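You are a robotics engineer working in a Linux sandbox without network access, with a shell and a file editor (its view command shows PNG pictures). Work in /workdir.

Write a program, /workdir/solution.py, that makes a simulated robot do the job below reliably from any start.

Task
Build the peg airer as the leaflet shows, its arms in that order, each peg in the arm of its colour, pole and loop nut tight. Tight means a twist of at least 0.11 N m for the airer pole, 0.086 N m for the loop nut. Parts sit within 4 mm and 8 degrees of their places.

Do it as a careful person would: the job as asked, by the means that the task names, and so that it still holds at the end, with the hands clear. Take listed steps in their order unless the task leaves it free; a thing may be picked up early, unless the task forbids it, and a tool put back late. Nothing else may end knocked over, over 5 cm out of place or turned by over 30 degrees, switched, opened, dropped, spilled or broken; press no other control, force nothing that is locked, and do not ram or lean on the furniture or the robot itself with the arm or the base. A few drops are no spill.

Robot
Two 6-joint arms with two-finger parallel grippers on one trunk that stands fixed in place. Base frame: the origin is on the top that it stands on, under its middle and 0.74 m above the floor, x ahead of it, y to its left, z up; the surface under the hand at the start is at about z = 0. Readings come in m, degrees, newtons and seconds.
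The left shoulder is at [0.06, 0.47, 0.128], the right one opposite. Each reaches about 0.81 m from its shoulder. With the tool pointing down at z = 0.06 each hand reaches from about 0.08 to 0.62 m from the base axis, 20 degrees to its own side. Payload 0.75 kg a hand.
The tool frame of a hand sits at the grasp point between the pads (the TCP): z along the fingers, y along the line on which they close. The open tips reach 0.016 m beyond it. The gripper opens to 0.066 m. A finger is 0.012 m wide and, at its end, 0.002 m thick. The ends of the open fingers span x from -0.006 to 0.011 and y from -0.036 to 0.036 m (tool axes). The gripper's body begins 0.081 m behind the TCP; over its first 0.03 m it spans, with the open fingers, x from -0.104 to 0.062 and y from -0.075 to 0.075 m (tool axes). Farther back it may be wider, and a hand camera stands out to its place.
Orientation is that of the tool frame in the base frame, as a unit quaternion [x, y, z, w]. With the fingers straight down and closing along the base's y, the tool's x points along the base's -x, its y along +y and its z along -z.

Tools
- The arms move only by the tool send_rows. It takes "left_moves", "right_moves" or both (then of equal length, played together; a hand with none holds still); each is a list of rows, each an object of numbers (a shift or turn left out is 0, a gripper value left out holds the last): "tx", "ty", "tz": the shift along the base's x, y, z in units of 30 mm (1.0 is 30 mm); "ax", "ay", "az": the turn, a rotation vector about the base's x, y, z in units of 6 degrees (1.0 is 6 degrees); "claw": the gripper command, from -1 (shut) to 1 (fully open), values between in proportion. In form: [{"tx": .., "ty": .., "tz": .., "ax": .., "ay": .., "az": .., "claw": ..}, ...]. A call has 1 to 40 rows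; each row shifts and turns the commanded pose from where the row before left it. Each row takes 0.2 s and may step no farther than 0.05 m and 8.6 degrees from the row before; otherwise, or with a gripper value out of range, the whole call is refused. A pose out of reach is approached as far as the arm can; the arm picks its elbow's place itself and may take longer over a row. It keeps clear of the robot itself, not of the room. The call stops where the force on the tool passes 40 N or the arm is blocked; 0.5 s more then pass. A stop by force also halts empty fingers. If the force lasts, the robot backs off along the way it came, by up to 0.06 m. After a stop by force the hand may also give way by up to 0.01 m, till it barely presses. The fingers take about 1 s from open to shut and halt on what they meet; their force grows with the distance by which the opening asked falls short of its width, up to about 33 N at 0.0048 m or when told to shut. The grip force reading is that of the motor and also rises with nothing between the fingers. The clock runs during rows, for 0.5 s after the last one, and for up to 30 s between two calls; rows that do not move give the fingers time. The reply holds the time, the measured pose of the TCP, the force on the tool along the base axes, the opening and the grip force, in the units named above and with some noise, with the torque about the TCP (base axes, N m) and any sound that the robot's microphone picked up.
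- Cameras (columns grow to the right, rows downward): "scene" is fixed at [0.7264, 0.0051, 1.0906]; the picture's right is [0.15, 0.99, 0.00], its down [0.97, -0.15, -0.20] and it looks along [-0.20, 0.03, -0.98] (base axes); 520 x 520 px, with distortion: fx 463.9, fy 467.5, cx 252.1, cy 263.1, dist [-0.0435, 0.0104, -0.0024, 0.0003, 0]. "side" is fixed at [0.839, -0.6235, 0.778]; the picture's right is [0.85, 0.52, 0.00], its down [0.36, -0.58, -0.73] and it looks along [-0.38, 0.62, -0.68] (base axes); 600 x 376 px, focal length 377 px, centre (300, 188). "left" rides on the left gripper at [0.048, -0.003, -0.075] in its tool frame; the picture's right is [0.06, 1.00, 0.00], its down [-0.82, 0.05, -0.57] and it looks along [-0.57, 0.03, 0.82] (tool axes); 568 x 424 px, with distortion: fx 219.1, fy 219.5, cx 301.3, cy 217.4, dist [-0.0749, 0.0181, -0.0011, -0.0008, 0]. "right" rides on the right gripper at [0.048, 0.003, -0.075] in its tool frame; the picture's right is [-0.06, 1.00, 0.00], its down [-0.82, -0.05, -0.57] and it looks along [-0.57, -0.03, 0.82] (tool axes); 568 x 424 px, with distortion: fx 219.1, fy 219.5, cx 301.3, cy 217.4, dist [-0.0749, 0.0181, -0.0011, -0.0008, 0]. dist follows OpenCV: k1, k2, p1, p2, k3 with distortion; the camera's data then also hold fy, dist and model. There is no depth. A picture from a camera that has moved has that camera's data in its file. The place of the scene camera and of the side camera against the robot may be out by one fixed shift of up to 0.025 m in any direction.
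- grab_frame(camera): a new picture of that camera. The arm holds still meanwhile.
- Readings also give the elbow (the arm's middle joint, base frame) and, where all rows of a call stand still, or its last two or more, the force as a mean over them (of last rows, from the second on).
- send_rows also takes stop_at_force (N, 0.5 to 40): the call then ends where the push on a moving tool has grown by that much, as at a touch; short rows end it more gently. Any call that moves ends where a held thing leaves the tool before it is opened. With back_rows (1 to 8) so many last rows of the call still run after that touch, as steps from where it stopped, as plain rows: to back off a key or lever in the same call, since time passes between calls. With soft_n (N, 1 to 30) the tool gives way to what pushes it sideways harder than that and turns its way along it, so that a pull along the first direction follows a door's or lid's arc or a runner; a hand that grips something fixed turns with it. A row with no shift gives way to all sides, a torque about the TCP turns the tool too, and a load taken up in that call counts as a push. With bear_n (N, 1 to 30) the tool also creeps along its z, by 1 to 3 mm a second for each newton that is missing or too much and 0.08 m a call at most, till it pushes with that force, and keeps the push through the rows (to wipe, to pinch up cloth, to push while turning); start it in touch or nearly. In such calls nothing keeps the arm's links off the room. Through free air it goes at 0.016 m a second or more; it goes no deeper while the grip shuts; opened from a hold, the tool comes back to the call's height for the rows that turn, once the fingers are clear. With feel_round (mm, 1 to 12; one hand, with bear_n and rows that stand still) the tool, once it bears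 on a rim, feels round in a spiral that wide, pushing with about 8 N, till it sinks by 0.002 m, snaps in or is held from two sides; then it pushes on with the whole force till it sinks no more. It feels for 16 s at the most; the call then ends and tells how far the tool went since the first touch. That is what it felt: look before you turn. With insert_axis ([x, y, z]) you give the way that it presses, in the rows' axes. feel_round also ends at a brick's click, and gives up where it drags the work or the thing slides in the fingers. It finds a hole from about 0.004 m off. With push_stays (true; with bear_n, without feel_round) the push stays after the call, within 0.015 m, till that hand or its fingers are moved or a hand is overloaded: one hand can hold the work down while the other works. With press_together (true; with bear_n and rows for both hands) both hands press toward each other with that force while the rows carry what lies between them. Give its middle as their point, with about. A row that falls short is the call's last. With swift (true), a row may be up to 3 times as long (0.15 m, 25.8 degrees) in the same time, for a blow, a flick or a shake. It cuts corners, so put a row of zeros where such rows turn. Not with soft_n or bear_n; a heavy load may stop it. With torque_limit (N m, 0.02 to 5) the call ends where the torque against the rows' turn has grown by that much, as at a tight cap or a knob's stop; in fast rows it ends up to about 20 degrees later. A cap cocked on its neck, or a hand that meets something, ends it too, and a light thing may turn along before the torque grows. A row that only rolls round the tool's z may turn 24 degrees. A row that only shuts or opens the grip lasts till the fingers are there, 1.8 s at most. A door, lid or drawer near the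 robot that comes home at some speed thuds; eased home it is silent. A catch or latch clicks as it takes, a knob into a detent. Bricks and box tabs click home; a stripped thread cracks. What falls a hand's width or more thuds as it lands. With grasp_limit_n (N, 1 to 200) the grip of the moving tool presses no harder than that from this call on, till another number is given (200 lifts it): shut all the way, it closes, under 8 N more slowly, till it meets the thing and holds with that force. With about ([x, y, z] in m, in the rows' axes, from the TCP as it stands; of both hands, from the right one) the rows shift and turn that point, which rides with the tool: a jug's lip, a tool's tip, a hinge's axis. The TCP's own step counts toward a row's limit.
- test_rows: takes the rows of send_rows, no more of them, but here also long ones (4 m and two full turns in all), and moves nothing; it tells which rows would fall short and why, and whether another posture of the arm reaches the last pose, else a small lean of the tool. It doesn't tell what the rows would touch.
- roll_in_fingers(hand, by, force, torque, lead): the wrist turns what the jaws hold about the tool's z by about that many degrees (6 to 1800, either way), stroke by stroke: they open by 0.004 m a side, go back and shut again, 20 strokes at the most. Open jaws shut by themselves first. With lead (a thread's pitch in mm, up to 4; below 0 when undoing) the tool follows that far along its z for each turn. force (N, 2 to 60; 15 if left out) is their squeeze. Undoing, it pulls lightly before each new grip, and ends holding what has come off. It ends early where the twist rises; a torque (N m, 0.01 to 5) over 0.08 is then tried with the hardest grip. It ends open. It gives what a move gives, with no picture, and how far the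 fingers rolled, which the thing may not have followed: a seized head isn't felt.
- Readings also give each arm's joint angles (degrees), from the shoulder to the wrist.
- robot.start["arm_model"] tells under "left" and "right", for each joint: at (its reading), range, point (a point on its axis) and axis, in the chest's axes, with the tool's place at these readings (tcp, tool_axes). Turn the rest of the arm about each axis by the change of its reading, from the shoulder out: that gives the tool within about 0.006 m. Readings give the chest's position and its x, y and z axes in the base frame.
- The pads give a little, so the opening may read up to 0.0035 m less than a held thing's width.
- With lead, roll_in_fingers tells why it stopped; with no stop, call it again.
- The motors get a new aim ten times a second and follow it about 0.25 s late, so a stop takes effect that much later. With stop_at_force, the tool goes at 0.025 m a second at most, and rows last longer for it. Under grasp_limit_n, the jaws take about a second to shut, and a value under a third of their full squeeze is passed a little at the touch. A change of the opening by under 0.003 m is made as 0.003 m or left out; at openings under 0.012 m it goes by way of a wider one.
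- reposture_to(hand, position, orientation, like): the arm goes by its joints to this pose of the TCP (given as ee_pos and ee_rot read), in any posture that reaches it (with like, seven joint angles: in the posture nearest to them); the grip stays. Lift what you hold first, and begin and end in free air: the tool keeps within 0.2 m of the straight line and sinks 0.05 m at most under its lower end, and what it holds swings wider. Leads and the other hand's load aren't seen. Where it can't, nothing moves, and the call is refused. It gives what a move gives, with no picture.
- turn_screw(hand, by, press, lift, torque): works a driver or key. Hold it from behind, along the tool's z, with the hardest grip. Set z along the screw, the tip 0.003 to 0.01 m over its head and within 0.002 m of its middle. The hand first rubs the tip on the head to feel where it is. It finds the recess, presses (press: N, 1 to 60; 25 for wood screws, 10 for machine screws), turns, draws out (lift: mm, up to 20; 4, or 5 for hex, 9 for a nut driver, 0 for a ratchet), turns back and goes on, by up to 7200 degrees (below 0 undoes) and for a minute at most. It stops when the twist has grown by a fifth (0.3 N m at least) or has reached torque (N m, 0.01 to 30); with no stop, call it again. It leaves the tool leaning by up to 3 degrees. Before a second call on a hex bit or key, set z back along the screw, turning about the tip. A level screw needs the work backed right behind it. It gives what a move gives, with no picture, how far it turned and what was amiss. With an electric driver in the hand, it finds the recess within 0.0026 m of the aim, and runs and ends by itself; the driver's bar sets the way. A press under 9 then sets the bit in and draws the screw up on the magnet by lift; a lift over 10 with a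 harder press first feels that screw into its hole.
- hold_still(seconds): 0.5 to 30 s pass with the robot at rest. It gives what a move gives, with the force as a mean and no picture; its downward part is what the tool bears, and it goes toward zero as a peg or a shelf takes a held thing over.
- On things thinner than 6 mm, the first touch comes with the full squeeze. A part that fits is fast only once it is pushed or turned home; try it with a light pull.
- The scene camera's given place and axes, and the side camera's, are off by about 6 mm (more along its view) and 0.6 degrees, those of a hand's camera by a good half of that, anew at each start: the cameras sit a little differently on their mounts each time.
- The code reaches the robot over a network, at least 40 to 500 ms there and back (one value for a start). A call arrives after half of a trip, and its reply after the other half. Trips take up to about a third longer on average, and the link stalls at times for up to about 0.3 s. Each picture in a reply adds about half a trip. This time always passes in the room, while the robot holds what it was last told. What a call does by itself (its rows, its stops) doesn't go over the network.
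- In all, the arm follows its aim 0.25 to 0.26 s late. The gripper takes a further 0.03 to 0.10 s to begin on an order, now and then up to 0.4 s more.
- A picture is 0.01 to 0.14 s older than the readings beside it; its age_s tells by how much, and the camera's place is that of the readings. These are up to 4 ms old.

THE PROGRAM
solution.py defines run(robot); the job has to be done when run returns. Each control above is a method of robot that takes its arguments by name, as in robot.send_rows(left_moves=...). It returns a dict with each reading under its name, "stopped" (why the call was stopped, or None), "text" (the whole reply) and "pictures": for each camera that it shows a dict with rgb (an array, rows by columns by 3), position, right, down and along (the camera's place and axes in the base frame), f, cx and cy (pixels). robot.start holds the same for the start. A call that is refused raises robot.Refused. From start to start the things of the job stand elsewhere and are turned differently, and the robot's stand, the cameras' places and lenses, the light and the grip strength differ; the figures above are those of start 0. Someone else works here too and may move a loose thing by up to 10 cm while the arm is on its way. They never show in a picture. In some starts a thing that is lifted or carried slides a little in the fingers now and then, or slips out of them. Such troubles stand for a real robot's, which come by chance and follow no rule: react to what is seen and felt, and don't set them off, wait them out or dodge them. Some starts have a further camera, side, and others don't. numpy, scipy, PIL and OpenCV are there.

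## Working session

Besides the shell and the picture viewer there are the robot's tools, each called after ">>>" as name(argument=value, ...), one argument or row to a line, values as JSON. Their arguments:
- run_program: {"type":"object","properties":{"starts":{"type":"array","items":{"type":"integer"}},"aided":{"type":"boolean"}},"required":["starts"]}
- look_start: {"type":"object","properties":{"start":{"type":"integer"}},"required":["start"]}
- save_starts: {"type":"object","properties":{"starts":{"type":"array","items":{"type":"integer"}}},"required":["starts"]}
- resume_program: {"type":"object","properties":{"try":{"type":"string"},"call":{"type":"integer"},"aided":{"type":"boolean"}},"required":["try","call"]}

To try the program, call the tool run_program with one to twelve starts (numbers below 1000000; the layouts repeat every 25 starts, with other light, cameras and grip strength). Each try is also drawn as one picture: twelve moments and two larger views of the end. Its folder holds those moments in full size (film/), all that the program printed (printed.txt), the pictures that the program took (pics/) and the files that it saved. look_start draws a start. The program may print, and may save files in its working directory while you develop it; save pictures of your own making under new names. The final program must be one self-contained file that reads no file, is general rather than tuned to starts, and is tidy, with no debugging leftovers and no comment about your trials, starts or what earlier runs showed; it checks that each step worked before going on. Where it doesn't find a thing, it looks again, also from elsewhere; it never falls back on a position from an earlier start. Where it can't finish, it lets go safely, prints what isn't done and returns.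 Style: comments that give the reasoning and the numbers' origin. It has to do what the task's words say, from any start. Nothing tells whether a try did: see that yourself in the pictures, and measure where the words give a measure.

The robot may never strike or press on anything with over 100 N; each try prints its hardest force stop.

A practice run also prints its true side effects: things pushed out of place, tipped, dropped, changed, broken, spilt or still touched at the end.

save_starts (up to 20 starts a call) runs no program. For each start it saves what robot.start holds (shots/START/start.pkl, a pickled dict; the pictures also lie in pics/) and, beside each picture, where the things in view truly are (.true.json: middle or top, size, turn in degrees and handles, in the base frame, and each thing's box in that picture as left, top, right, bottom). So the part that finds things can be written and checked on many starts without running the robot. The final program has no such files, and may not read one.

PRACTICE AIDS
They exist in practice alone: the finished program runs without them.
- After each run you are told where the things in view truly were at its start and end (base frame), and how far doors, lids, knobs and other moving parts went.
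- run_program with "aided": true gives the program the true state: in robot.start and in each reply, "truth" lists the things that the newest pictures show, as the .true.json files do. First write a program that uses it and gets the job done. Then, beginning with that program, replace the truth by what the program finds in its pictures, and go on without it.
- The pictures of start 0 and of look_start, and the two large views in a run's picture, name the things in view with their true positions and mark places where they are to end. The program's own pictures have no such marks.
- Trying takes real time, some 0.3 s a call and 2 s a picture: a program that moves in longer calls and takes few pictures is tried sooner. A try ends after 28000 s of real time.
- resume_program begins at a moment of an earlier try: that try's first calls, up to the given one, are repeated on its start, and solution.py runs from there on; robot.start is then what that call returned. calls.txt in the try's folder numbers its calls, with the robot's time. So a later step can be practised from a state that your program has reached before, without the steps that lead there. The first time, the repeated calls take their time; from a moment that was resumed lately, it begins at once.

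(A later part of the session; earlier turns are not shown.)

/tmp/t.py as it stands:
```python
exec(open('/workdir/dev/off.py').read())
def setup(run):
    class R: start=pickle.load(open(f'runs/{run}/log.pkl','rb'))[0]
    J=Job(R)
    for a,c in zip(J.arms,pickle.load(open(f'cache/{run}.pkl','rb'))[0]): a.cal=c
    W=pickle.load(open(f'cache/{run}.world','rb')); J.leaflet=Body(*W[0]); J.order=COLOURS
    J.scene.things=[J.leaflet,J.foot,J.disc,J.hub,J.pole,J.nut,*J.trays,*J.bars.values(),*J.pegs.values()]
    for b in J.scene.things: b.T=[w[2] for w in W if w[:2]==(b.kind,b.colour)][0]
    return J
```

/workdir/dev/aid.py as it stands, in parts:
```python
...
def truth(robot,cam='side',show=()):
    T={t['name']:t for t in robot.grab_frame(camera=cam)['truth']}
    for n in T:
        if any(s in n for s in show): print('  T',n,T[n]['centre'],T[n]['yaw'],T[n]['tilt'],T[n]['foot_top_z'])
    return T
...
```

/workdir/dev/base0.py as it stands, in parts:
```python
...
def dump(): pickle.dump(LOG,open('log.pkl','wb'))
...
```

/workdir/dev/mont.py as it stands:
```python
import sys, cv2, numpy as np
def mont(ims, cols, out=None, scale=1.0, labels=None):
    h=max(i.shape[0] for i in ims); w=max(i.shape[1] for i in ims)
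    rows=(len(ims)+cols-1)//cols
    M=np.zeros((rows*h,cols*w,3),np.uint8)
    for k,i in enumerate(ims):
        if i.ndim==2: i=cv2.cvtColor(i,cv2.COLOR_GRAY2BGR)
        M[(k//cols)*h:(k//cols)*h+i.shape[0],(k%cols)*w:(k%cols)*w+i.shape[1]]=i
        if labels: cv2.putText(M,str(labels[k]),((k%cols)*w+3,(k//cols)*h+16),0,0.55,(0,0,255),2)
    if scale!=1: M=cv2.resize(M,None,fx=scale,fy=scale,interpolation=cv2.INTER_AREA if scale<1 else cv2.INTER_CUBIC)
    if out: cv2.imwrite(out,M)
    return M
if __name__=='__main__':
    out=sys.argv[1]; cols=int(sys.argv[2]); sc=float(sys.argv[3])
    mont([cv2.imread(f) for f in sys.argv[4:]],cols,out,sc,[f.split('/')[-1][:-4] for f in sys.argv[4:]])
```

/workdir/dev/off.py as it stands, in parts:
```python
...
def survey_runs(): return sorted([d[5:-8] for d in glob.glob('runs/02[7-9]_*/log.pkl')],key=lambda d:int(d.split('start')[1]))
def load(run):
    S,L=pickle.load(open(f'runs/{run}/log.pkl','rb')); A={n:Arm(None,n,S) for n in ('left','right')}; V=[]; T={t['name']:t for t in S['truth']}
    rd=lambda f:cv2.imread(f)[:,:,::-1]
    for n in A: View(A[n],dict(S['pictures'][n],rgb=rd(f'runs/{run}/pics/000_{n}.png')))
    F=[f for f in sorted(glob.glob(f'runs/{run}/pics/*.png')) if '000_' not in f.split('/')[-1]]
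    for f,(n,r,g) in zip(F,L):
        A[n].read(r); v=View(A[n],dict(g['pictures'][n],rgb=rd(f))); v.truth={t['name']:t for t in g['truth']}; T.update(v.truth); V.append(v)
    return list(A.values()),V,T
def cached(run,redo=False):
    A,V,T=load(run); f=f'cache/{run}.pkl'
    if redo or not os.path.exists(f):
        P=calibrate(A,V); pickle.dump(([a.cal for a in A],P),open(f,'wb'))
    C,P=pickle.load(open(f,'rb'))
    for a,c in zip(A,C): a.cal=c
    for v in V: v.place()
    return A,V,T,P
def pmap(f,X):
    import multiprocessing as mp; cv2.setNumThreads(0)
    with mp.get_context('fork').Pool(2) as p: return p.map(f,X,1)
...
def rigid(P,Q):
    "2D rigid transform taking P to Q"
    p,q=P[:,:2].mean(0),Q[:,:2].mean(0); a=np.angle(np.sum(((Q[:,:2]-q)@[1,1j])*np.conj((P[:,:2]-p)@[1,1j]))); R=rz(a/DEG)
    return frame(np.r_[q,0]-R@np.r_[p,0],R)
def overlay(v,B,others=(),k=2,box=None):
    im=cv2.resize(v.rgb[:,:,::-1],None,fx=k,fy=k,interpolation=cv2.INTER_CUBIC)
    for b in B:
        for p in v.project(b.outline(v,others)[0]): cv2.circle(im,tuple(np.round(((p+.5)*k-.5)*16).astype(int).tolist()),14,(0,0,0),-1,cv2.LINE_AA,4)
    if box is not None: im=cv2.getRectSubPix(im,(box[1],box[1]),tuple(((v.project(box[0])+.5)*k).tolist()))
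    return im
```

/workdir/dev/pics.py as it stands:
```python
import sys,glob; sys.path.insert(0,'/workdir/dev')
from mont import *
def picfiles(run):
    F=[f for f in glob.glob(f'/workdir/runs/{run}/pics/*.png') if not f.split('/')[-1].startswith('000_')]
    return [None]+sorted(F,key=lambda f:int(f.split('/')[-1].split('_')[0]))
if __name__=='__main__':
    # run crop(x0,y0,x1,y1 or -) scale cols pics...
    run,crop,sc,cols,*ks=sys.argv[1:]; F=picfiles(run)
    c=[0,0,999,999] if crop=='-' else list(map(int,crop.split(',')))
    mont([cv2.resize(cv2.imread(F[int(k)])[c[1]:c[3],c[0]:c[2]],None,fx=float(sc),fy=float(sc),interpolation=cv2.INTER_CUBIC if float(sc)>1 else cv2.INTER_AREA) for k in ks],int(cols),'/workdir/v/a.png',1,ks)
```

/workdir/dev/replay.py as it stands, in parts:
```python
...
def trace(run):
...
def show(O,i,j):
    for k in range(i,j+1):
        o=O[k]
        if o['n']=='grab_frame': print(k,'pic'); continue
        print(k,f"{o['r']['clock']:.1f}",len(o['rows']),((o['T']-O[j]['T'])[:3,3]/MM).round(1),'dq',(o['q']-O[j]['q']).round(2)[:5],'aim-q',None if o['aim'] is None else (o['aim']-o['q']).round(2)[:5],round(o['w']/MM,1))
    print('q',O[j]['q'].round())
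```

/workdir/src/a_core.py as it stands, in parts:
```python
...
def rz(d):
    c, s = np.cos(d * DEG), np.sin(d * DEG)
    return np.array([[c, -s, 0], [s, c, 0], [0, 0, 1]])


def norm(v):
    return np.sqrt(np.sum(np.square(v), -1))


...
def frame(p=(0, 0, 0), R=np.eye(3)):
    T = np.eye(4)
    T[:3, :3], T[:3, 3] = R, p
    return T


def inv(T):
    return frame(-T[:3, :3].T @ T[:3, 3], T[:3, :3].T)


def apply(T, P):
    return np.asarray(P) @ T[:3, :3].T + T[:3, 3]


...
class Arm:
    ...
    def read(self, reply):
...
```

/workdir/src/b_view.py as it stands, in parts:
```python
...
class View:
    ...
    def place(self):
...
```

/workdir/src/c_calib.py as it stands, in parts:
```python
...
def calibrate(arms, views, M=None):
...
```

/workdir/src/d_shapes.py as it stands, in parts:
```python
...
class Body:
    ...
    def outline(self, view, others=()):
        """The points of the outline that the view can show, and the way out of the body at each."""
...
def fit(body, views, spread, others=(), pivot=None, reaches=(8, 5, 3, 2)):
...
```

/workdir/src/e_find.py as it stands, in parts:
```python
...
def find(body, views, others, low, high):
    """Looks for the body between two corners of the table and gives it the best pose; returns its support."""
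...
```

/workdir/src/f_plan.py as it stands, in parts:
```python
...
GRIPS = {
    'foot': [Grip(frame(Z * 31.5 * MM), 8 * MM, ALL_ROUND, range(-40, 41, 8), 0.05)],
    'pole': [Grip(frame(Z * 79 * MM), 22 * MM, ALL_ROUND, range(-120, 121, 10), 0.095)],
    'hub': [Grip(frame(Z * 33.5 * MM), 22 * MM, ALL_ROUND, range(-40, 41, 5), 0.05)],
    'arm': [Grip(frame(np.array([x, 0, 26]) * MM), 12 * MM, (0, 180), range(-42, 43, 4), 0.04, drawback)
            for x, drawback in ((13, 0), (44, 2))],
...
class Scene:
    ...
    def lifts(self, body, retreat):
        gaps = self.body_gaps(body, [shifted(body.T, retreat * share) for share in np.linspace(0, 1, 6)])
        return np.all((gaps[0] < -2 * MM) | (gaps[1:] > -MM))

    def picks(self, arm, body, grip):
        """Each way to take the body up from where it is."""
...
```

```bash
cd /workdir && cat > /tmp/a.py <<'E'
exec(open('/workdir/dev/replay.py').read())
O=trace('031_start107'); show(O,63,66); 
O=trace('031_start110'); show(O,69,72)
O=trace('031_start118'); k=[i for i,o in enumerate(O) if o and o['w']<.009][0]; show(O,k-1,k+7)
O=trace('031_start104'); k=[i for i,o in enumerate(O) if o and o['w']<.009][0]; show(O,k-1,k+7)
E
python3 /tmp/a.py; grep -A12 "p88 " runs/031_start110/log.txt | head -3 | cut -c1-200; grep -E "direct.*peg" runs/031*/log.txt
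```

```text
63 170.5 2 [ 54.3 -35.4  -0.6] dq [  2.11  15.24 -28.5   -2.37  12.68] aim-q [ 0.05  0.17 -0.13  0.02 -0.21] 23.7
64 172.0 1 [ 53.9 -35.9  -0.7] dq [  2.06  15.24 -28.47  -2.35  12.62] aim-q [ 0.11  0.17 -0.16 -0.   -0.15] 7.2
65 173.2 2 [ 53.6 -36.   -0.7] dq [  2.02  15.03 -28.01  -2.28  12.18] aim-q [ 0.14 -2.61 -0.62 -0.08  0.28] 7.2
66 176.6 21 [0. 0. 0.] dq [0. 0. 0. 0. 0.] aim-q [ -2.98 -13.59  19.15   3.71  -8.11] 0.0
q [-54.  38.  73.  12.  46. -22.]
69 170.1 2 [87.1 -7.7 -9.9] dq [  6.46  17.63 -30.87  -1.12  13.6 ] aim-q [ 0.25 -2.58 -0.65 -0.06  0.02] 24.4
70 171.5 1 [ 87.3  -7.4 -10. ] dq [  6.53  17.63 -30.86  -1.2   13.62] aim-q [ 0.18 -2.58 -0.66  0.02  0.  ] 7.3
71 172.7 2 [87.  -6.6 -9.8] dq [  6.55  17.64 -30.94  -1.19  13.93] aim-q [ 0.15 -3.36 -0.59  0.02 -0.31] 7.3
72 176.8 16 [0. 0. 0.] dq [0. 0. 0. 0. 0.] aim-q [-0.37 -2.82  0.36  0.06 -0.47] 0.0
q [-52.  36.  71.   3.  66. -41.]
61 148.6 2 [ 75.4  -3.6 -13.6] dq [  6.25  13.12 -21.44  -1.22   9.  ] aim-q [ 0.05 -2.54 -1.12  0.3   0.5 ] 24.3
62 149.6 1 [ 75.   -3.1 -12.9] dq [  6.26  13.14 -21.62  -1.24   9.41] aim-q [ 0.04 -2.55 -0.94  0.31  0.08] 7.3
63 150.7 2 [ 74.7  -2.8 -12.6] dq [  6.29  13.09 -21.6   -1.32   9.51] aim-q [ 0.01 -3.3  -0.96  0.4  -0.01] 7.3
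64 153.9 13 [ 12.3   8.3 -13.6] dq [ 1.47  1.77 -0.53  0.36 -0.09] aim-q [-0.89 -3.54 -0.78 -0.38  0.38] 7.3
65 155.4 4 [  0.2   2.7 -13.3] dq [ 0.06  1.29  0.27  0.37 -0.31] aim-q [-0.69 -3.42 -0.95 -0.24  0.45] 7.0
66 156.6 3 [  0.2   2.7 -13.3] dq [ 0.06  1.29  0.27  0.37 -0.31] aim-q [-0.43 -3.33 -1.1  -0.27  0.49] 7.0
67 157.8 3 [ -1.    3.  -13.1] dq [ 0.08  1.26  0.27  0.06 -0.01] aim-q [-0.19 -3.22 -1.24 -0.    0.23] 6.5
68 158.9 1 [-0.7  1.7 -6.4] dq [ 0.12  0.55  0.23 -0.23 -0.02] aim-q [-0.23 -2.51 -1.21  0.29  0.24] 16.5
69 159.9 2 [0. 0. 0.] dq [0. 0. 0. 0. 0.] aim-q [-0.11 -2.61 -0.98  0.06  0.21] 16.5
q [-55.  35.  72.   1.  65. -48.]
104 222.0 6 [ 47.8 -67.2 -65.8] dq [ -0.73  23.33 -28.81   0.58   7.29] aim-q [ 0.16 -0.73  0.43 -0.17 -0.7 ] 23.9
105 223.3 1 [ 47.3 -66.7 -68. ] dq [ -0.66  23.33 -28.41   0.32   6.99] aim-q [ 0.09 -0.73  0.03  0.08 -0.41] 7.2
106 224.5 2 [ 47.3 -66.6 -68. ] dq [ -0.65  23.13 -28.     0.3    6.58] aim-q [ 0.08 -3.58 -0.38  0.1   0.01] 7.2
107 228.2 14 [ -1.    0.2 -68.4] dq [-0.24  5.53  4.16  0.6  -7.64] aim-q [ 0.14 -3.91  0.16 -0.16 -0.55] 7.2
108 229.5 1 [  0.9  -0.8 -55.7] dq [-0.1   4.13  4.2   0.41 -7.7 ] aim-q [-0.01 -2.51  0.12  0.02 -0.49] 16.2
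109 230.7 2 [  1.6  -1.  -48.6] dq [-0.05  3.22  4.49  0.4  -8.01] aim-q [-0.06 -2.24 -0.17  0.03 -0.18] 16.2
110 232.8 6 [ 0.   0.1 -0.1] dq [0.01 0.   0.01 0.   0.  ] aim-q [-0.07 -2.46 -0.74  0.07  0.26] 16.2
111 235.3 1 [0. 0. 0.] dq [0. 0. 0. 0. 0.] aim-q [-0.06 -2.46 -0.73  0.07  0.26] 65.5
112 pic
q [-50.  25.  79.   0.  59.  -3.]
1275 c817 p88 refit yellow peg 0.47 57 [-0. 0.1 -1.2 0. 2. -0. ] | err [-1.8, 1.3, 1.0] tilt 0/4
1275 c817 p88 refit yellow arm 0.54 45 [ 0.21 0.43 0.02 -0.01 -0. -0.25] | err [-0.7, -0.6, 1.1] tilt 0/1
1277 c818 p88 settle 0 [ 0.89 0.02 -0.09]
runs/031_start104/log.txt:1015 c610 p61 direct red peg 6.14 0 (0.008, False) 0
runs/031_start104/log.txt:1111 c681 p75 direct yellow peg 4.48 40 (0.008, False) 0
runs/031_start107/log.txt:1156 c671 p73 direct red peg 4.07 0 (0.008, False) 0
runs/031_start107/log.txt:1293 c769 p91 direct yellow peg 5.08 40 (0.008, False) 0
runs/031_start110/log.txt:1091 c677 p66 direct red peg 4.23 0 (0.008, False) 0
runs/031_start110/log.txt:1240 c796 p85 direct yellow peg 4.47 40 (0.008, False) 0
runs/031_start118/log.txt:823 c557 p62 direct red peg 4.04 0 (0.008, False) 0
runs/031_start118/log.txt:926 c651 p77 direct yellow peg 4.65 40 (0.008, False) 0
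```

```bash
cd /workdir && sed -n 17,49p runs/030_start118/log.txt | cut -c1-230; grep -h -B2 -A3 "SEARCH slate disc" runs/031*/log.txt | cut -c1-150; python3 dev/pics.py 030_start118 150,0,450,424 1 5 30 32 33 35 36 76 77 79 80 88
```

```text
189 c93 p28 mount white pole
189 c93 p28 direct white pole 2.29 0 (0.008, False) 0
197 c96 p29 refit white pole 0.92 58 [ 0.28 0.02 0.01 0. -0.02 -0. ] | err [0.3, -0.1, 0.5] tilt 0/0
206 c103 p29 settle 5 [-0.7 0.2 -1.5]
208 c104 p29 grip white pole 20.8
216 c108 p30 refit white pole 0.82 39 [ 0.3 -0. 0.4 0.2 2.1 -0. ] | err [0.1, -0.1, 8.3] tilt 3/2
216 c108 p30 refit slate foot 0.71 54 [-0.11 -0.7 -0.02 0. 0. 0. ] | err [0.5, -0.2, -0.2] tilt 0/0
220 c112 p30 settle 3 [-0.36 -0.42 0.16]
220 c113 p31 refit white pole 0.8 41 [ 0.2 -0. 0.3 0. 1.5 -0. ] | err [1.0, -0.2, 7.7] tilt 1/0
220 c113 p31 refit slate foot 0.72 56 [ 0.14 -0.15 -0.03 0. 0. 0. ] | err [0.6, -0.4, -0.2] tilt 0/0
223 c115 p31 settle 2 [-0.4 0.1 1.9]
251 c144 p31 seat 29 [-0.2, 0.4, 5.5, 0.0] [-0.2, 1.2, 0.0, 0.0] [-0.6, 1.6, -0.7, 0.0] .. [-0.6, 1.6, -0.7, 0.0] [-0.2, 0.9, -1.0, 1.5] [1.0, -1.0, -1.1, 2.2] [0.9, -1.1, -1.2, 3.0] [0.9, -0.8, -1.2, 3.8] [1.1, -1.0, -1.3, 4.5] [
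252 c146 p32 refit white pole 0.8 41 [-0.11 0.01 0.13 -0.01 -0.55 0. ] | err [0.7, -0.4, 5.5] tilt 1/0
252 c146 p32 TROUBLE the white pole did not go in
255 c148 p32 mount white pole
258 c150 p33 refit white pole 0.7 41 [-0.16 -0.01 0.1 0.05 -0.4 -0. ] | err [0.2, -0.8, 6.1] tilt 1/1
258 c150 p33 refit slate foot 0.75 58 [ 1.1 -1.6 -0. 0. 0. 0. ] | err [0.7, -1.0, -0.2] tilt 0/0
259 c151 p33 settle 0 [-0.07 -0.08 -0.17]
259 c152 p34 refit white pole 0.78 40 [ 0.08 0.05 0.09 -0.02 0.05 0. ] | err [0.8, -0.1, 5.5] tilt 0/1
259 c152 p34 refit slate foot 0.75 56 [ 0.16 0.1 -0.03 0. 0. 0. ] | err [0.8, -0.9, -0.3] tilt 0/0
259 c152 p34 settle 0 [-0.31 -0.04 -0.26]
304 c197 p34 seat 45 [-0.5, -0.2, 4.5, 0.0] [-0.2, -0.4, -0.1, 0.0] [-0.7, 0.0, -2.5, 0.0] .. [-0.8, 0.2, -2.5, 0.0] [-0.7, 0.2, -2.5, 1.5] [-0.6, -0.1, -2.8, 2.2] [-0.5, -0.1, -3.1, 3.0] [0.0, -0.4, -3.0, 3.8] [0.2, -0.7, -3.2, 4
305 c199 p35 refit white pole 0.76 40 [-0.2 -0.1 0. 0.3 -1.2 -0. ] | err [0.5, -0.1, 2.4] tilt 0/0
312 c204 p36 refit white pole 0.92 58 [-0. 1.5 -0.9 -0.7 -0.2 -0. ] | err [1.5, -0.5, -1.4] tilt 1/0
322 c207 p36 settle 0 [ 0.7 -0. 1.7]
332 c216 p36 stroke 20.8 [-0.9 -1.8 -0.4] [0.06, 0.02, 0.0, 0.06, 0.03, 0.05, 0.06]
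339 c220 p36 settle 1 [-0.9 -0.1 1.4]
348 c229 p36 stroke 20.8 [-0.9 -1.6 1. ] [0.02, 0.05, 0.06, 0.05, 0.05, 0.02, 0.05]
354 c232 p36 settle 0 [-0.3 -0.5 1.5]
364 c241 p36 stroke 20.8 [-0.9 -1.7 0.6] [0.04, 0.02, 0.03, 0.04, -0.02, 0.09, 0.04]
369 c244 p36 settle 0 [ 0.2 -0.37 0.29]
377 c252 p36 stroke 20.8 [-0.3 -1.5 -0.8] [-0.02, -0.01, 0.15, 0.18, 0.25, 0.36]
382 c255 p36 direction 280 1.74
665 c389 p53 direct slate disc 5.65 5 (0.008, False) 0
681 c393 p54 refit slate disc 0.49 46 [ 1.5 -0.5 0. 0. 0. -0. ] | err [0.0, -0.2, 0.5] tilt 0/0
681 c393 p54 SEARCH slate disc | err [0.0, -0.2, 0.9] tilt 0/0
716 c404 p58 direct slate disc 5.47 5 (0.008, False) 0
724 c407 p59 refit slate disc 0.69 46 [ 0.32 -0.31 0.05 0. -0. -0. ] | err [0.3, -0.5, 1.0] tilt 0/0
741 c420 p59 settle 11 [0.1 0.5 1.1]
--
521 c336 p49 direct slate disc 5.58 5 (0.008, False) 0
536 c340 p50 refit slate disc 0.0 46 [ 0.01 0.08 0. 0. 0. -0. ] | err [39.0, -74.1, 0.6] tilt 0/0
536 c340 p50 SEARCH slate disc | err [-0.3, -0.2, 2.8] tilt 0/0
561 c349 p54 direct slate disc 4.87 5 (0.008, False) 0
568 c352 p55 refit slate disc 0.82 46 [ 0.03 -0.91 0.09 0.01 -0.01 -0. ] | err [-0.2, -1.1, 2.9] tilt 0/0
572 c355 p55 settle 1 [ 0.1 -0.69 0.94]
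```

View /workdir/v/a.png

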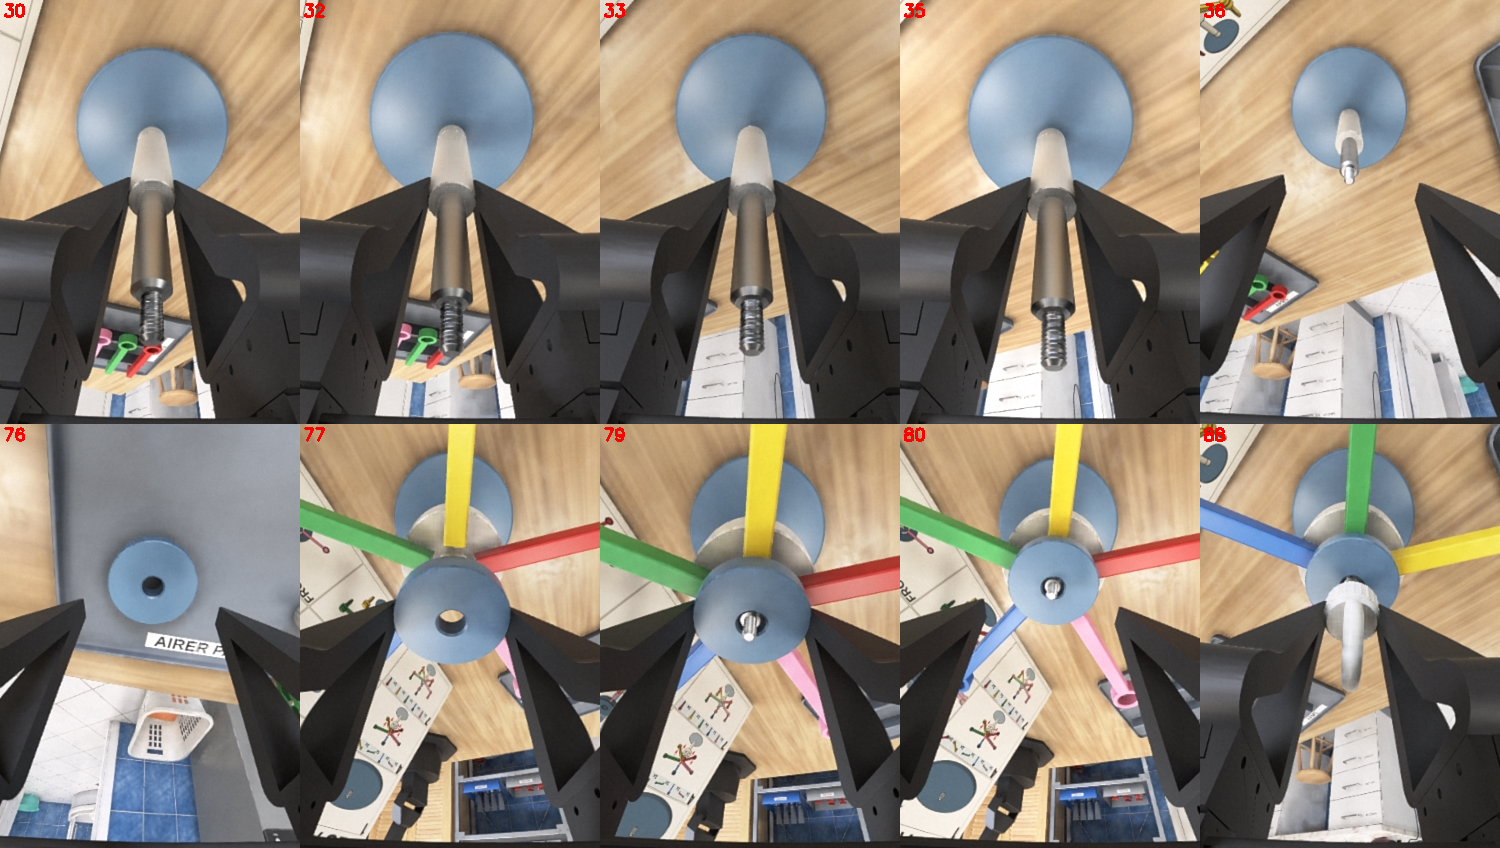

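```bash
cd /workdir && for s in 106 111 113 114 122 123 124 119; do echo "== $s"; awk '!s[$0]++' cache/*_start$s.dry | tail -4 | cut -c1-330; done
```

```text
== 106
  direct pink arm 5.28 -18 (0.008, False) 2
  direct slate disc 8.37 15 (0.008, False) 0
  direct white nut 7.92 0 (0.008, False) 0
TROUBLE the red peg cannot be grasped
== 111
  direct yellow peg 4.47 24 (0.008, False) 0
  direct green peg 4.63 40 (0.008, False) 0
  direct blue peg 4.37 16 (0.008, False) 0
TROUBLE the pink peg cannot be grasped
== 113
turn hub 0.25 32
  direct pink arm 5.27 -18 (0.008, False) 2
  direct slate disc 7.11 5 (0.008, False) 0
TROUBLE the white nut cannot be grasped
== 114
  direct slate disc 6.87 5 (0.008, False) 0
  direct white nut 6.57 5 (0.008, False) 0
  direct red peg 5.37 48 (0.008, False) 0
TROUBLE the yellow peg cannot be grasped
== 122
  direct yellow peg 4.42 8 (0.008, False) 0
  direct green peg 6.27 24 (0.008, False) 0
  direct blue peg 4.3 0 (0.008, False) 0
TROUBLE the pink peg cannot be grasped
== 123
  direct 5.18 5 (0.008, False)
  plan red arm right 0
  plan red arm left 0
TROUBLE the red arm cannot be grasped
== 124
  direct 5.09 5 (0.008, False)
  plan red arm right 0
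  plan red arm left 0
TROUBLE the red arm cannot be grasped
== 119
  direct yellow peg 4.49 24 (0.008, False) 0
  direct green peg 4.28 0 (0.008, False) 0
  direct blue peg 4.95 40 (0.008, False) 0
  direct pink peg 4.58 32 (0.008, False) 0
```

```bash
cd /workdir && cat > /tmp/a.py <<'E'
exec(open('/tmp/t.py').read())
R={r[9:]:r for r in survey_runs()}; ims=[]
for s,name in (('106','red'),('111','pink'),('113','nut'),('114','yellow'),('122','pink')):
    J=setup(R[s]); b=J.nut if name=='nut' else J.pegs[name]
    print(s,b,b.T[:3,3],b.T[:3,2],'in tray',apply(inv(J.trays[0].T),b.T[:3,3]),'D',norm((b.T[:3,3]-J.left.shoulder)[:2]).round(3),'ways',[len(J.scene.picks(J.left,b,g)) for g in GRIPS[b.kind]],'lifts',J.scene.lifts(b,.08*Z))
    A,V,T,P=cached(R[s])
    vs=sorted([v for v in V if len(b.outline(v,J.scene.things)[0])>12],key=lambda v:norm(v.T[:3,3]-b.T[:3,3]))
    ims+=[overlay(v,[b],J.scene.things,2,(apply(b.T,.03*Z),300)) for v in (vs*2)[:2]]
mont(ims[::2]+ims[1::2],5,'v/a.png')
E
python3 /tmp/a.py
```

```text
106 red peg [ 0.5661  0.1058 -0.0015] [-0.0004  0.0009  1.    ] in tray [ 0.0572 -0.1571 -0.0015] D 0.624 ways [166, 16] lifts True
111 pink peg [0.6526 0.2093 0.0079] [0.3822 0.9224 0.056 ] in tray [ 0.1442 -0.1062  0.0079] D 0.647 ways [0, 0] lifts True
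113 white nut [0.6085 0.3622 0.0042] [-0.0005 -0.0003  1.    ] in tray [0.0697 0.0605 0.0042] D 0.559 ways [0] lifts True
114 yellow peg [0.6361 0.1889 0.0107] [0.9976 0.0676 0.0143] in tray [ 0.1294 -0.185   0.0107] D 0.641 ways [4, 8] lifts True
122 pink peg [0.6176 0.2041 0.0154] [-0.5979 -0.8007 -0.0385] in tray [ 0.099  -0.0956  0.0154] D 0.618 ways [1, 0] lifts True
```

View /workdir/v/a.png

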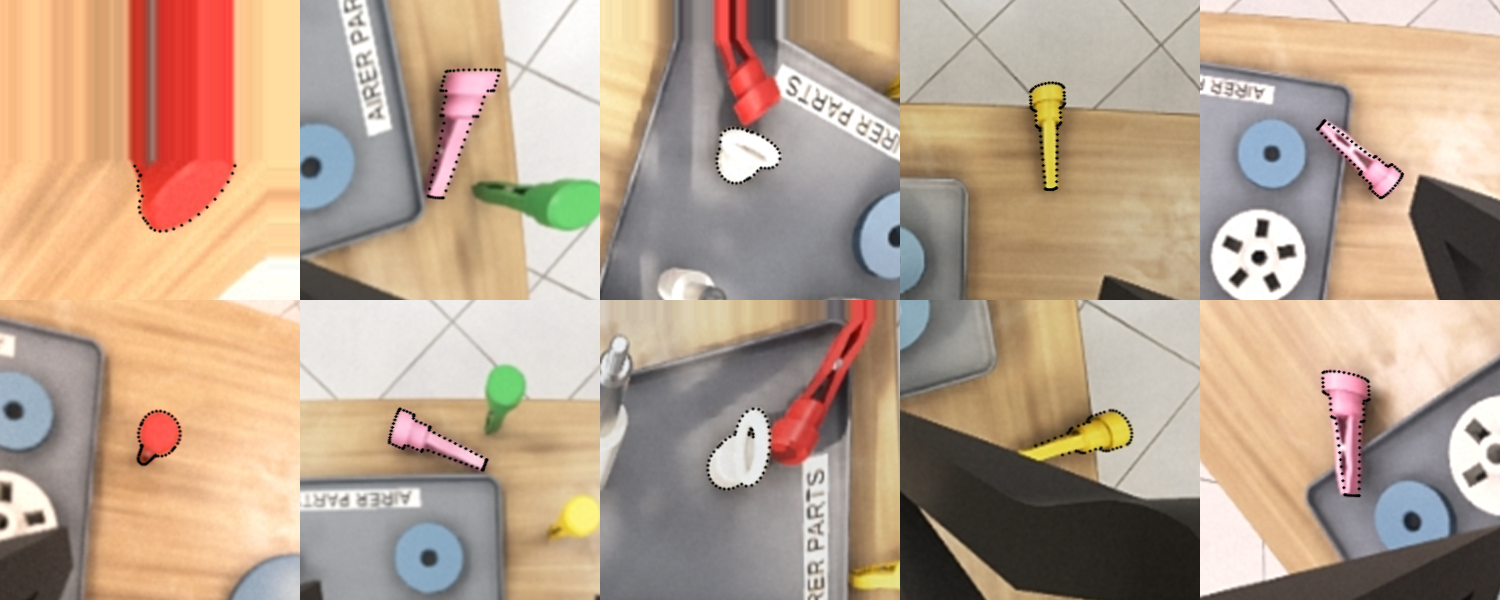

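```bash
cd /workdir && cat > dev/yaws.py <<'E'
import pickle,sys
for run in sys.argv[1:]:
    f,R=pickle.load(open(f'/workdir/runs/{run}/rec.pkl','rb'))[:2]
    k=0; T={}; last=None; out=[]
    for n,a,r in R:
        if n=='grab_frame':
            k+=1; S={t['name']:t for t in r['truth']}; N=('airer foot','airer pole','airer hub','clamp disc','loop nut')
            if all(n in S for n in N) and S['loop nut']['centre'][2]>.18 and S['loop nut']['centre'][2]<.193:
                y=[round(S[n]['yaw']) for n in N]
                if last is None or max(abs(a-b) for a,b in zip(y,last))>1: out.append(f"p{k} {y}"); last=y
    print(run,*out)
E
python3 dev/yaws.py 030_start118 030_start117 030_start0 031_start107 031_start110 031_start118 031_start104; cat runs/031_start104/printed.txt | head; grep -h -A14 "mount green peg" runs/030_start117/log.txt | head -15 | cut -c1-520 | tail -10
```

```text
030_start118 p89 [94, 44, 81, -75, -43] p91 [97, 47, 84, -175, -132] p94 [93, 47, 84, -175, -132] p105 [93, 49, 86, -174, -131] p112 [93, 51, 88, -171, -128]
030_start117 p80 [90, 52, 139, 31, -167] p82 [88, 50, 137, -158, 77] p100 [93, 55, 142, -153, 82]
030_start0 p88 [99, 46, 138, 66, 10] p90 [94, 41, 133, 123, -102] p93 [94, 43, 135, 125, -100] p96 [95, 45, 137, 127, -98] p107 [95, 43, 136, 126, -99]
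031_start107 p73 [98, 44, -6, -3, 133] p74 [97, 43, -7, 102, -13] p91 [99, 46, -4, 104, -10]
031_start110 p66 [74, 11, 136, -54, 167] p67 [82, 14, 137, 118, 15] p103 [76, 10, 134, 115, 14]
031_start118 p62 [105, 20, -8, -47, -1] p63 [120, 36, 11, 117, -136]
031_start104 p61 [118, 65, 137, -44, -122] p62 [105, 53, 124, -60, -157]
[]
1467 c920 p95 settle 8 [ 0.39 0.53 -0.79]
1468 c921 p95 grip green peg 24.3
1482 c926 p96 refit green peg 0.51 54 [ 0.1 0.1 -0.8 0.2 -2.4 -0.2] | err [-0.5, -0.5, -0.6] tilt 88/84
1485 c929 p96 seat 2 [-0.4, 0.1, -983.9, 0.0] [-1.0, 0.1, -985.8, 0.0] .. [-1.0, 0.1, -985.8, 0.0] floor -983.19
1491 c933 p96 direct green peg 6.18 48 (0.008, False) 0
1502 c936 p97 refit green peg 0.78 71 [-1.2 -0.1 0. -0.6 -0. -0.5] | err [-0.3, -0.8, -1.9] tilt 84/83
1512 c944 p97 settle 6 [ 0.3 0.2 -1.9]
1513 c945 p97 grip green peg 24.3
1522 c949 p98 refit green peg 0.59 56 [ 0.9 0. -1.4 0. -1. -0. ] | err [-0.6, 0.2, 0.1] tilt 2/2
1522 c949 p98 refit green arm 0.64 59 [ 1.1 0.7 -0. -0. 0. -1.8] | err [-1.5, 1.1, -4.2] tilt 1/0
```

```bash
cd /workdir && cat dev/aid.py | head -30; cat >> dev/replay.py <<'E'
def views_of(run):
    "all views of a recorded run (index = picture number), with truth in the robot's calibrated frame"
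    f,R=pickle.load(open(f'runs/{run}/rec.pkl','rb'))[:2]; F=picfiles(run); rd=lambda f:cv2.imread(f)[:,:,::-1]
    A={n:Arm(None,n,f) for n in ('left','right')}
    for n in A: View(A[n],dict(f['pictures'][n],rgb=rd(f'runs/{run}/pics/000_{n}.png')))
    V=[None]
    for c,(n,k,r) in enumerate(R):
        name=k.get('hand') or k.get('camera') or ('left' if 'left_moves' in k else 'right')
        if n=='grab_frame':
            v=View(A[name],dict(r['pictures'][name],rgb=rd(F[len(V)]))); v.truth={t['name']:t for t in r.get('truth',())}; v.call=c+1; v.k=len(V); V.append(v)
        else: A[name].read(r)
    cf=f'cache/{run}.pkl'
    if not os.path.exists(cf):
        P=calibrate(list(A.values()),V[1:25]); pickle.dump(([a.cal for a in A.values()],P),open(cf,'wb'))
    for a,c in zip(A.values(),pickle.load(open(cf,'rb'))[0]): a.cal=c
    for v in V[1:]: v.place()
    return V
MID={'arm':(.068,0,.016),'peg':(0,0,.038),'foot':(0,0,.016),'hub':(0,0,.0185),'disc':(0,0,.006),'nut':(0,0,.025),'pole':(0,0,.076)}
def true_body(t,G):
    k=t['name'].split()[-1]; c={'foot':'slate','disc':'slate','hub':'white','nut':'white','pole':'white'}.get(k,t['name'].split()[0])
    if k in MID: return Body(k,c,G@frame(t['centre'],rz(t['yaw']-18*(k=='hub')))@frame(-np.array(MID[k])))
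def truth_frame(run,V):
    cf=f'cache/{run}.G'
    if not os.path.exists(cf):
        T={}; [T.update(v.truth) for v in V[1:25]]; P=[];Q=[]
        for n in ('airer foot','airer hub','red airer arm','blue airer arm','loop nut'):
            b=true_body(T[n],np.eye(4)); c=b.T[:2,3]; find(b,V[1:25],[],c-.04,c+.04); P.append(T[n]['centre']); Q.append(apply(b.T,MID[b.kind]))
        pickle.dump(rigid(np.array(P),np.array(Q)),open(cf,'wb'))
    return pickle.load(open(cf,'rb'))
def full_runs(): return sorted(d[5:-8] for d in glob.glob('runs/0[3-9]*/rec.pkl'))
E
cat > /tmp/a.py <<'E'
exec(open('/workdir/dev/replay.py').read())
def job(run):
    V=views_of(run); G=truth_frame(run,V); ims=[]
    for name,lo,hi in (('clamp disc',.17,.2),('airer pole',.09,.13),('red swivel peg',.11,.14)):
        for v in V[25:]:
            t=v.truth.get(name)
            if t and lo<t['centre'][2]<hi and v.width<.06:
                b=true_body(t,G); s=fit(b,[v],(3,3,3,3,3,1)); ims.append(overlay(v,[b],(),3 if 'pole' not in name else 1.4,(apply(b.T,np.array(MID[b.kind])*(1.4 if 'pole' in name else 1.2)),400))); break
    return ims
I=pmap(job,full_runs())
mont([i[k] for k in range(3) for i in I[:4]],4,'v/a.png')
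E
time python3 /tmp/a.py
```

```text
import pickle
np.set_printoptions(precision=4, suppress=True, linewidth=200)
def note(*a): print(*[np.round(x,2) if isinstance(x,(np.ndarray,float)) else x for x in a])
CAL0={'left':[-6.86,-1.55,0.01,0.17,-0.47,-0.33,0.88,-0.68,1.27,-1.1,0.58,-0.1,1.87,-1.36,-0.08,0.08,0.08],'right':[-2.08,2.07,-0.33,-0.11,-0.23,1.43,0.17,-0.05,-4.28,-0.58,4.66,3.03,0.86,-4.91,-0.03,0.29,0.25]}
def arms(robot,anchor=(1,1)):
    first=robot.hold_still(seconds=0.5); A=[Arm(robot,n,first) for n in ('left','right')]
    for a,k in zip(A,anchor):
        a.cal=np.array(CAL0[a.name])*np.r_[[MM]*3,[DEG]*8,[MM]*3,[DEG]*3]
        if k: a.anchor()
        else: a.aim=a.q-a.sag
    return A
def truth(robot,cam='side',show=()):
    T={t['name']:t for t in robot.grab_frame(camera=cam)['truth']}
    for n in T:
        if any(s in n for s in show): print('  T',n,T[n]['centre'],T[n]['yaw'],T[n]['tilt'],T[n]['foot_top_z'])
    return T
def say(a,tag=''):
    r=a.reply; n=a.name
    note(tag,n[0],r['clock'],a.tool()[:3,3]/MM,'F',r[n+'_ft_force'],r[n+'_moment'],'w',round(a.width*1e3,1),'g',r[n+'_grasp_force'],{k:v for k,v in r.items() if not k.startswith(('left','right','chest','text','pictures','truth','clock','stops so','stopped in')) and v})
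def at(a,p,lean=0,roll=0,heading=None):
    p=np.array(p,float); return frame(p,pointing(bearing(p-a.shoulder) if heading is None else heading,lean,roll))
def goto(a,T): a.swing(a.joints(T))
def lookat(a,target,dist,heading,elev):
    "camera ray to target at elev degrees below horizontal, 15 deg above the camera axis"
    lean=90-elev-25
    R=pointing(heading,lean); d=rz(heading)@np.array([np.cos(elev*DEG),0,-np.sin(elev*DEG)])
    return frame(np.array(target)-d*dist-R@[0.048,0,-0.075],R)
DBG=[]
matches 7416 3150 316 2.69
matches 8567 3561 409 3.42
matches 8500 3575 732 3.2
matches 8025 3287 233 3.69
matches 7431 3246 190 1.81
matches 7788 3165 172 3.25
matches 8786 3637 441 3.41
real	0m50.590s
user	1m27.633s
sys	0m1.178s
```

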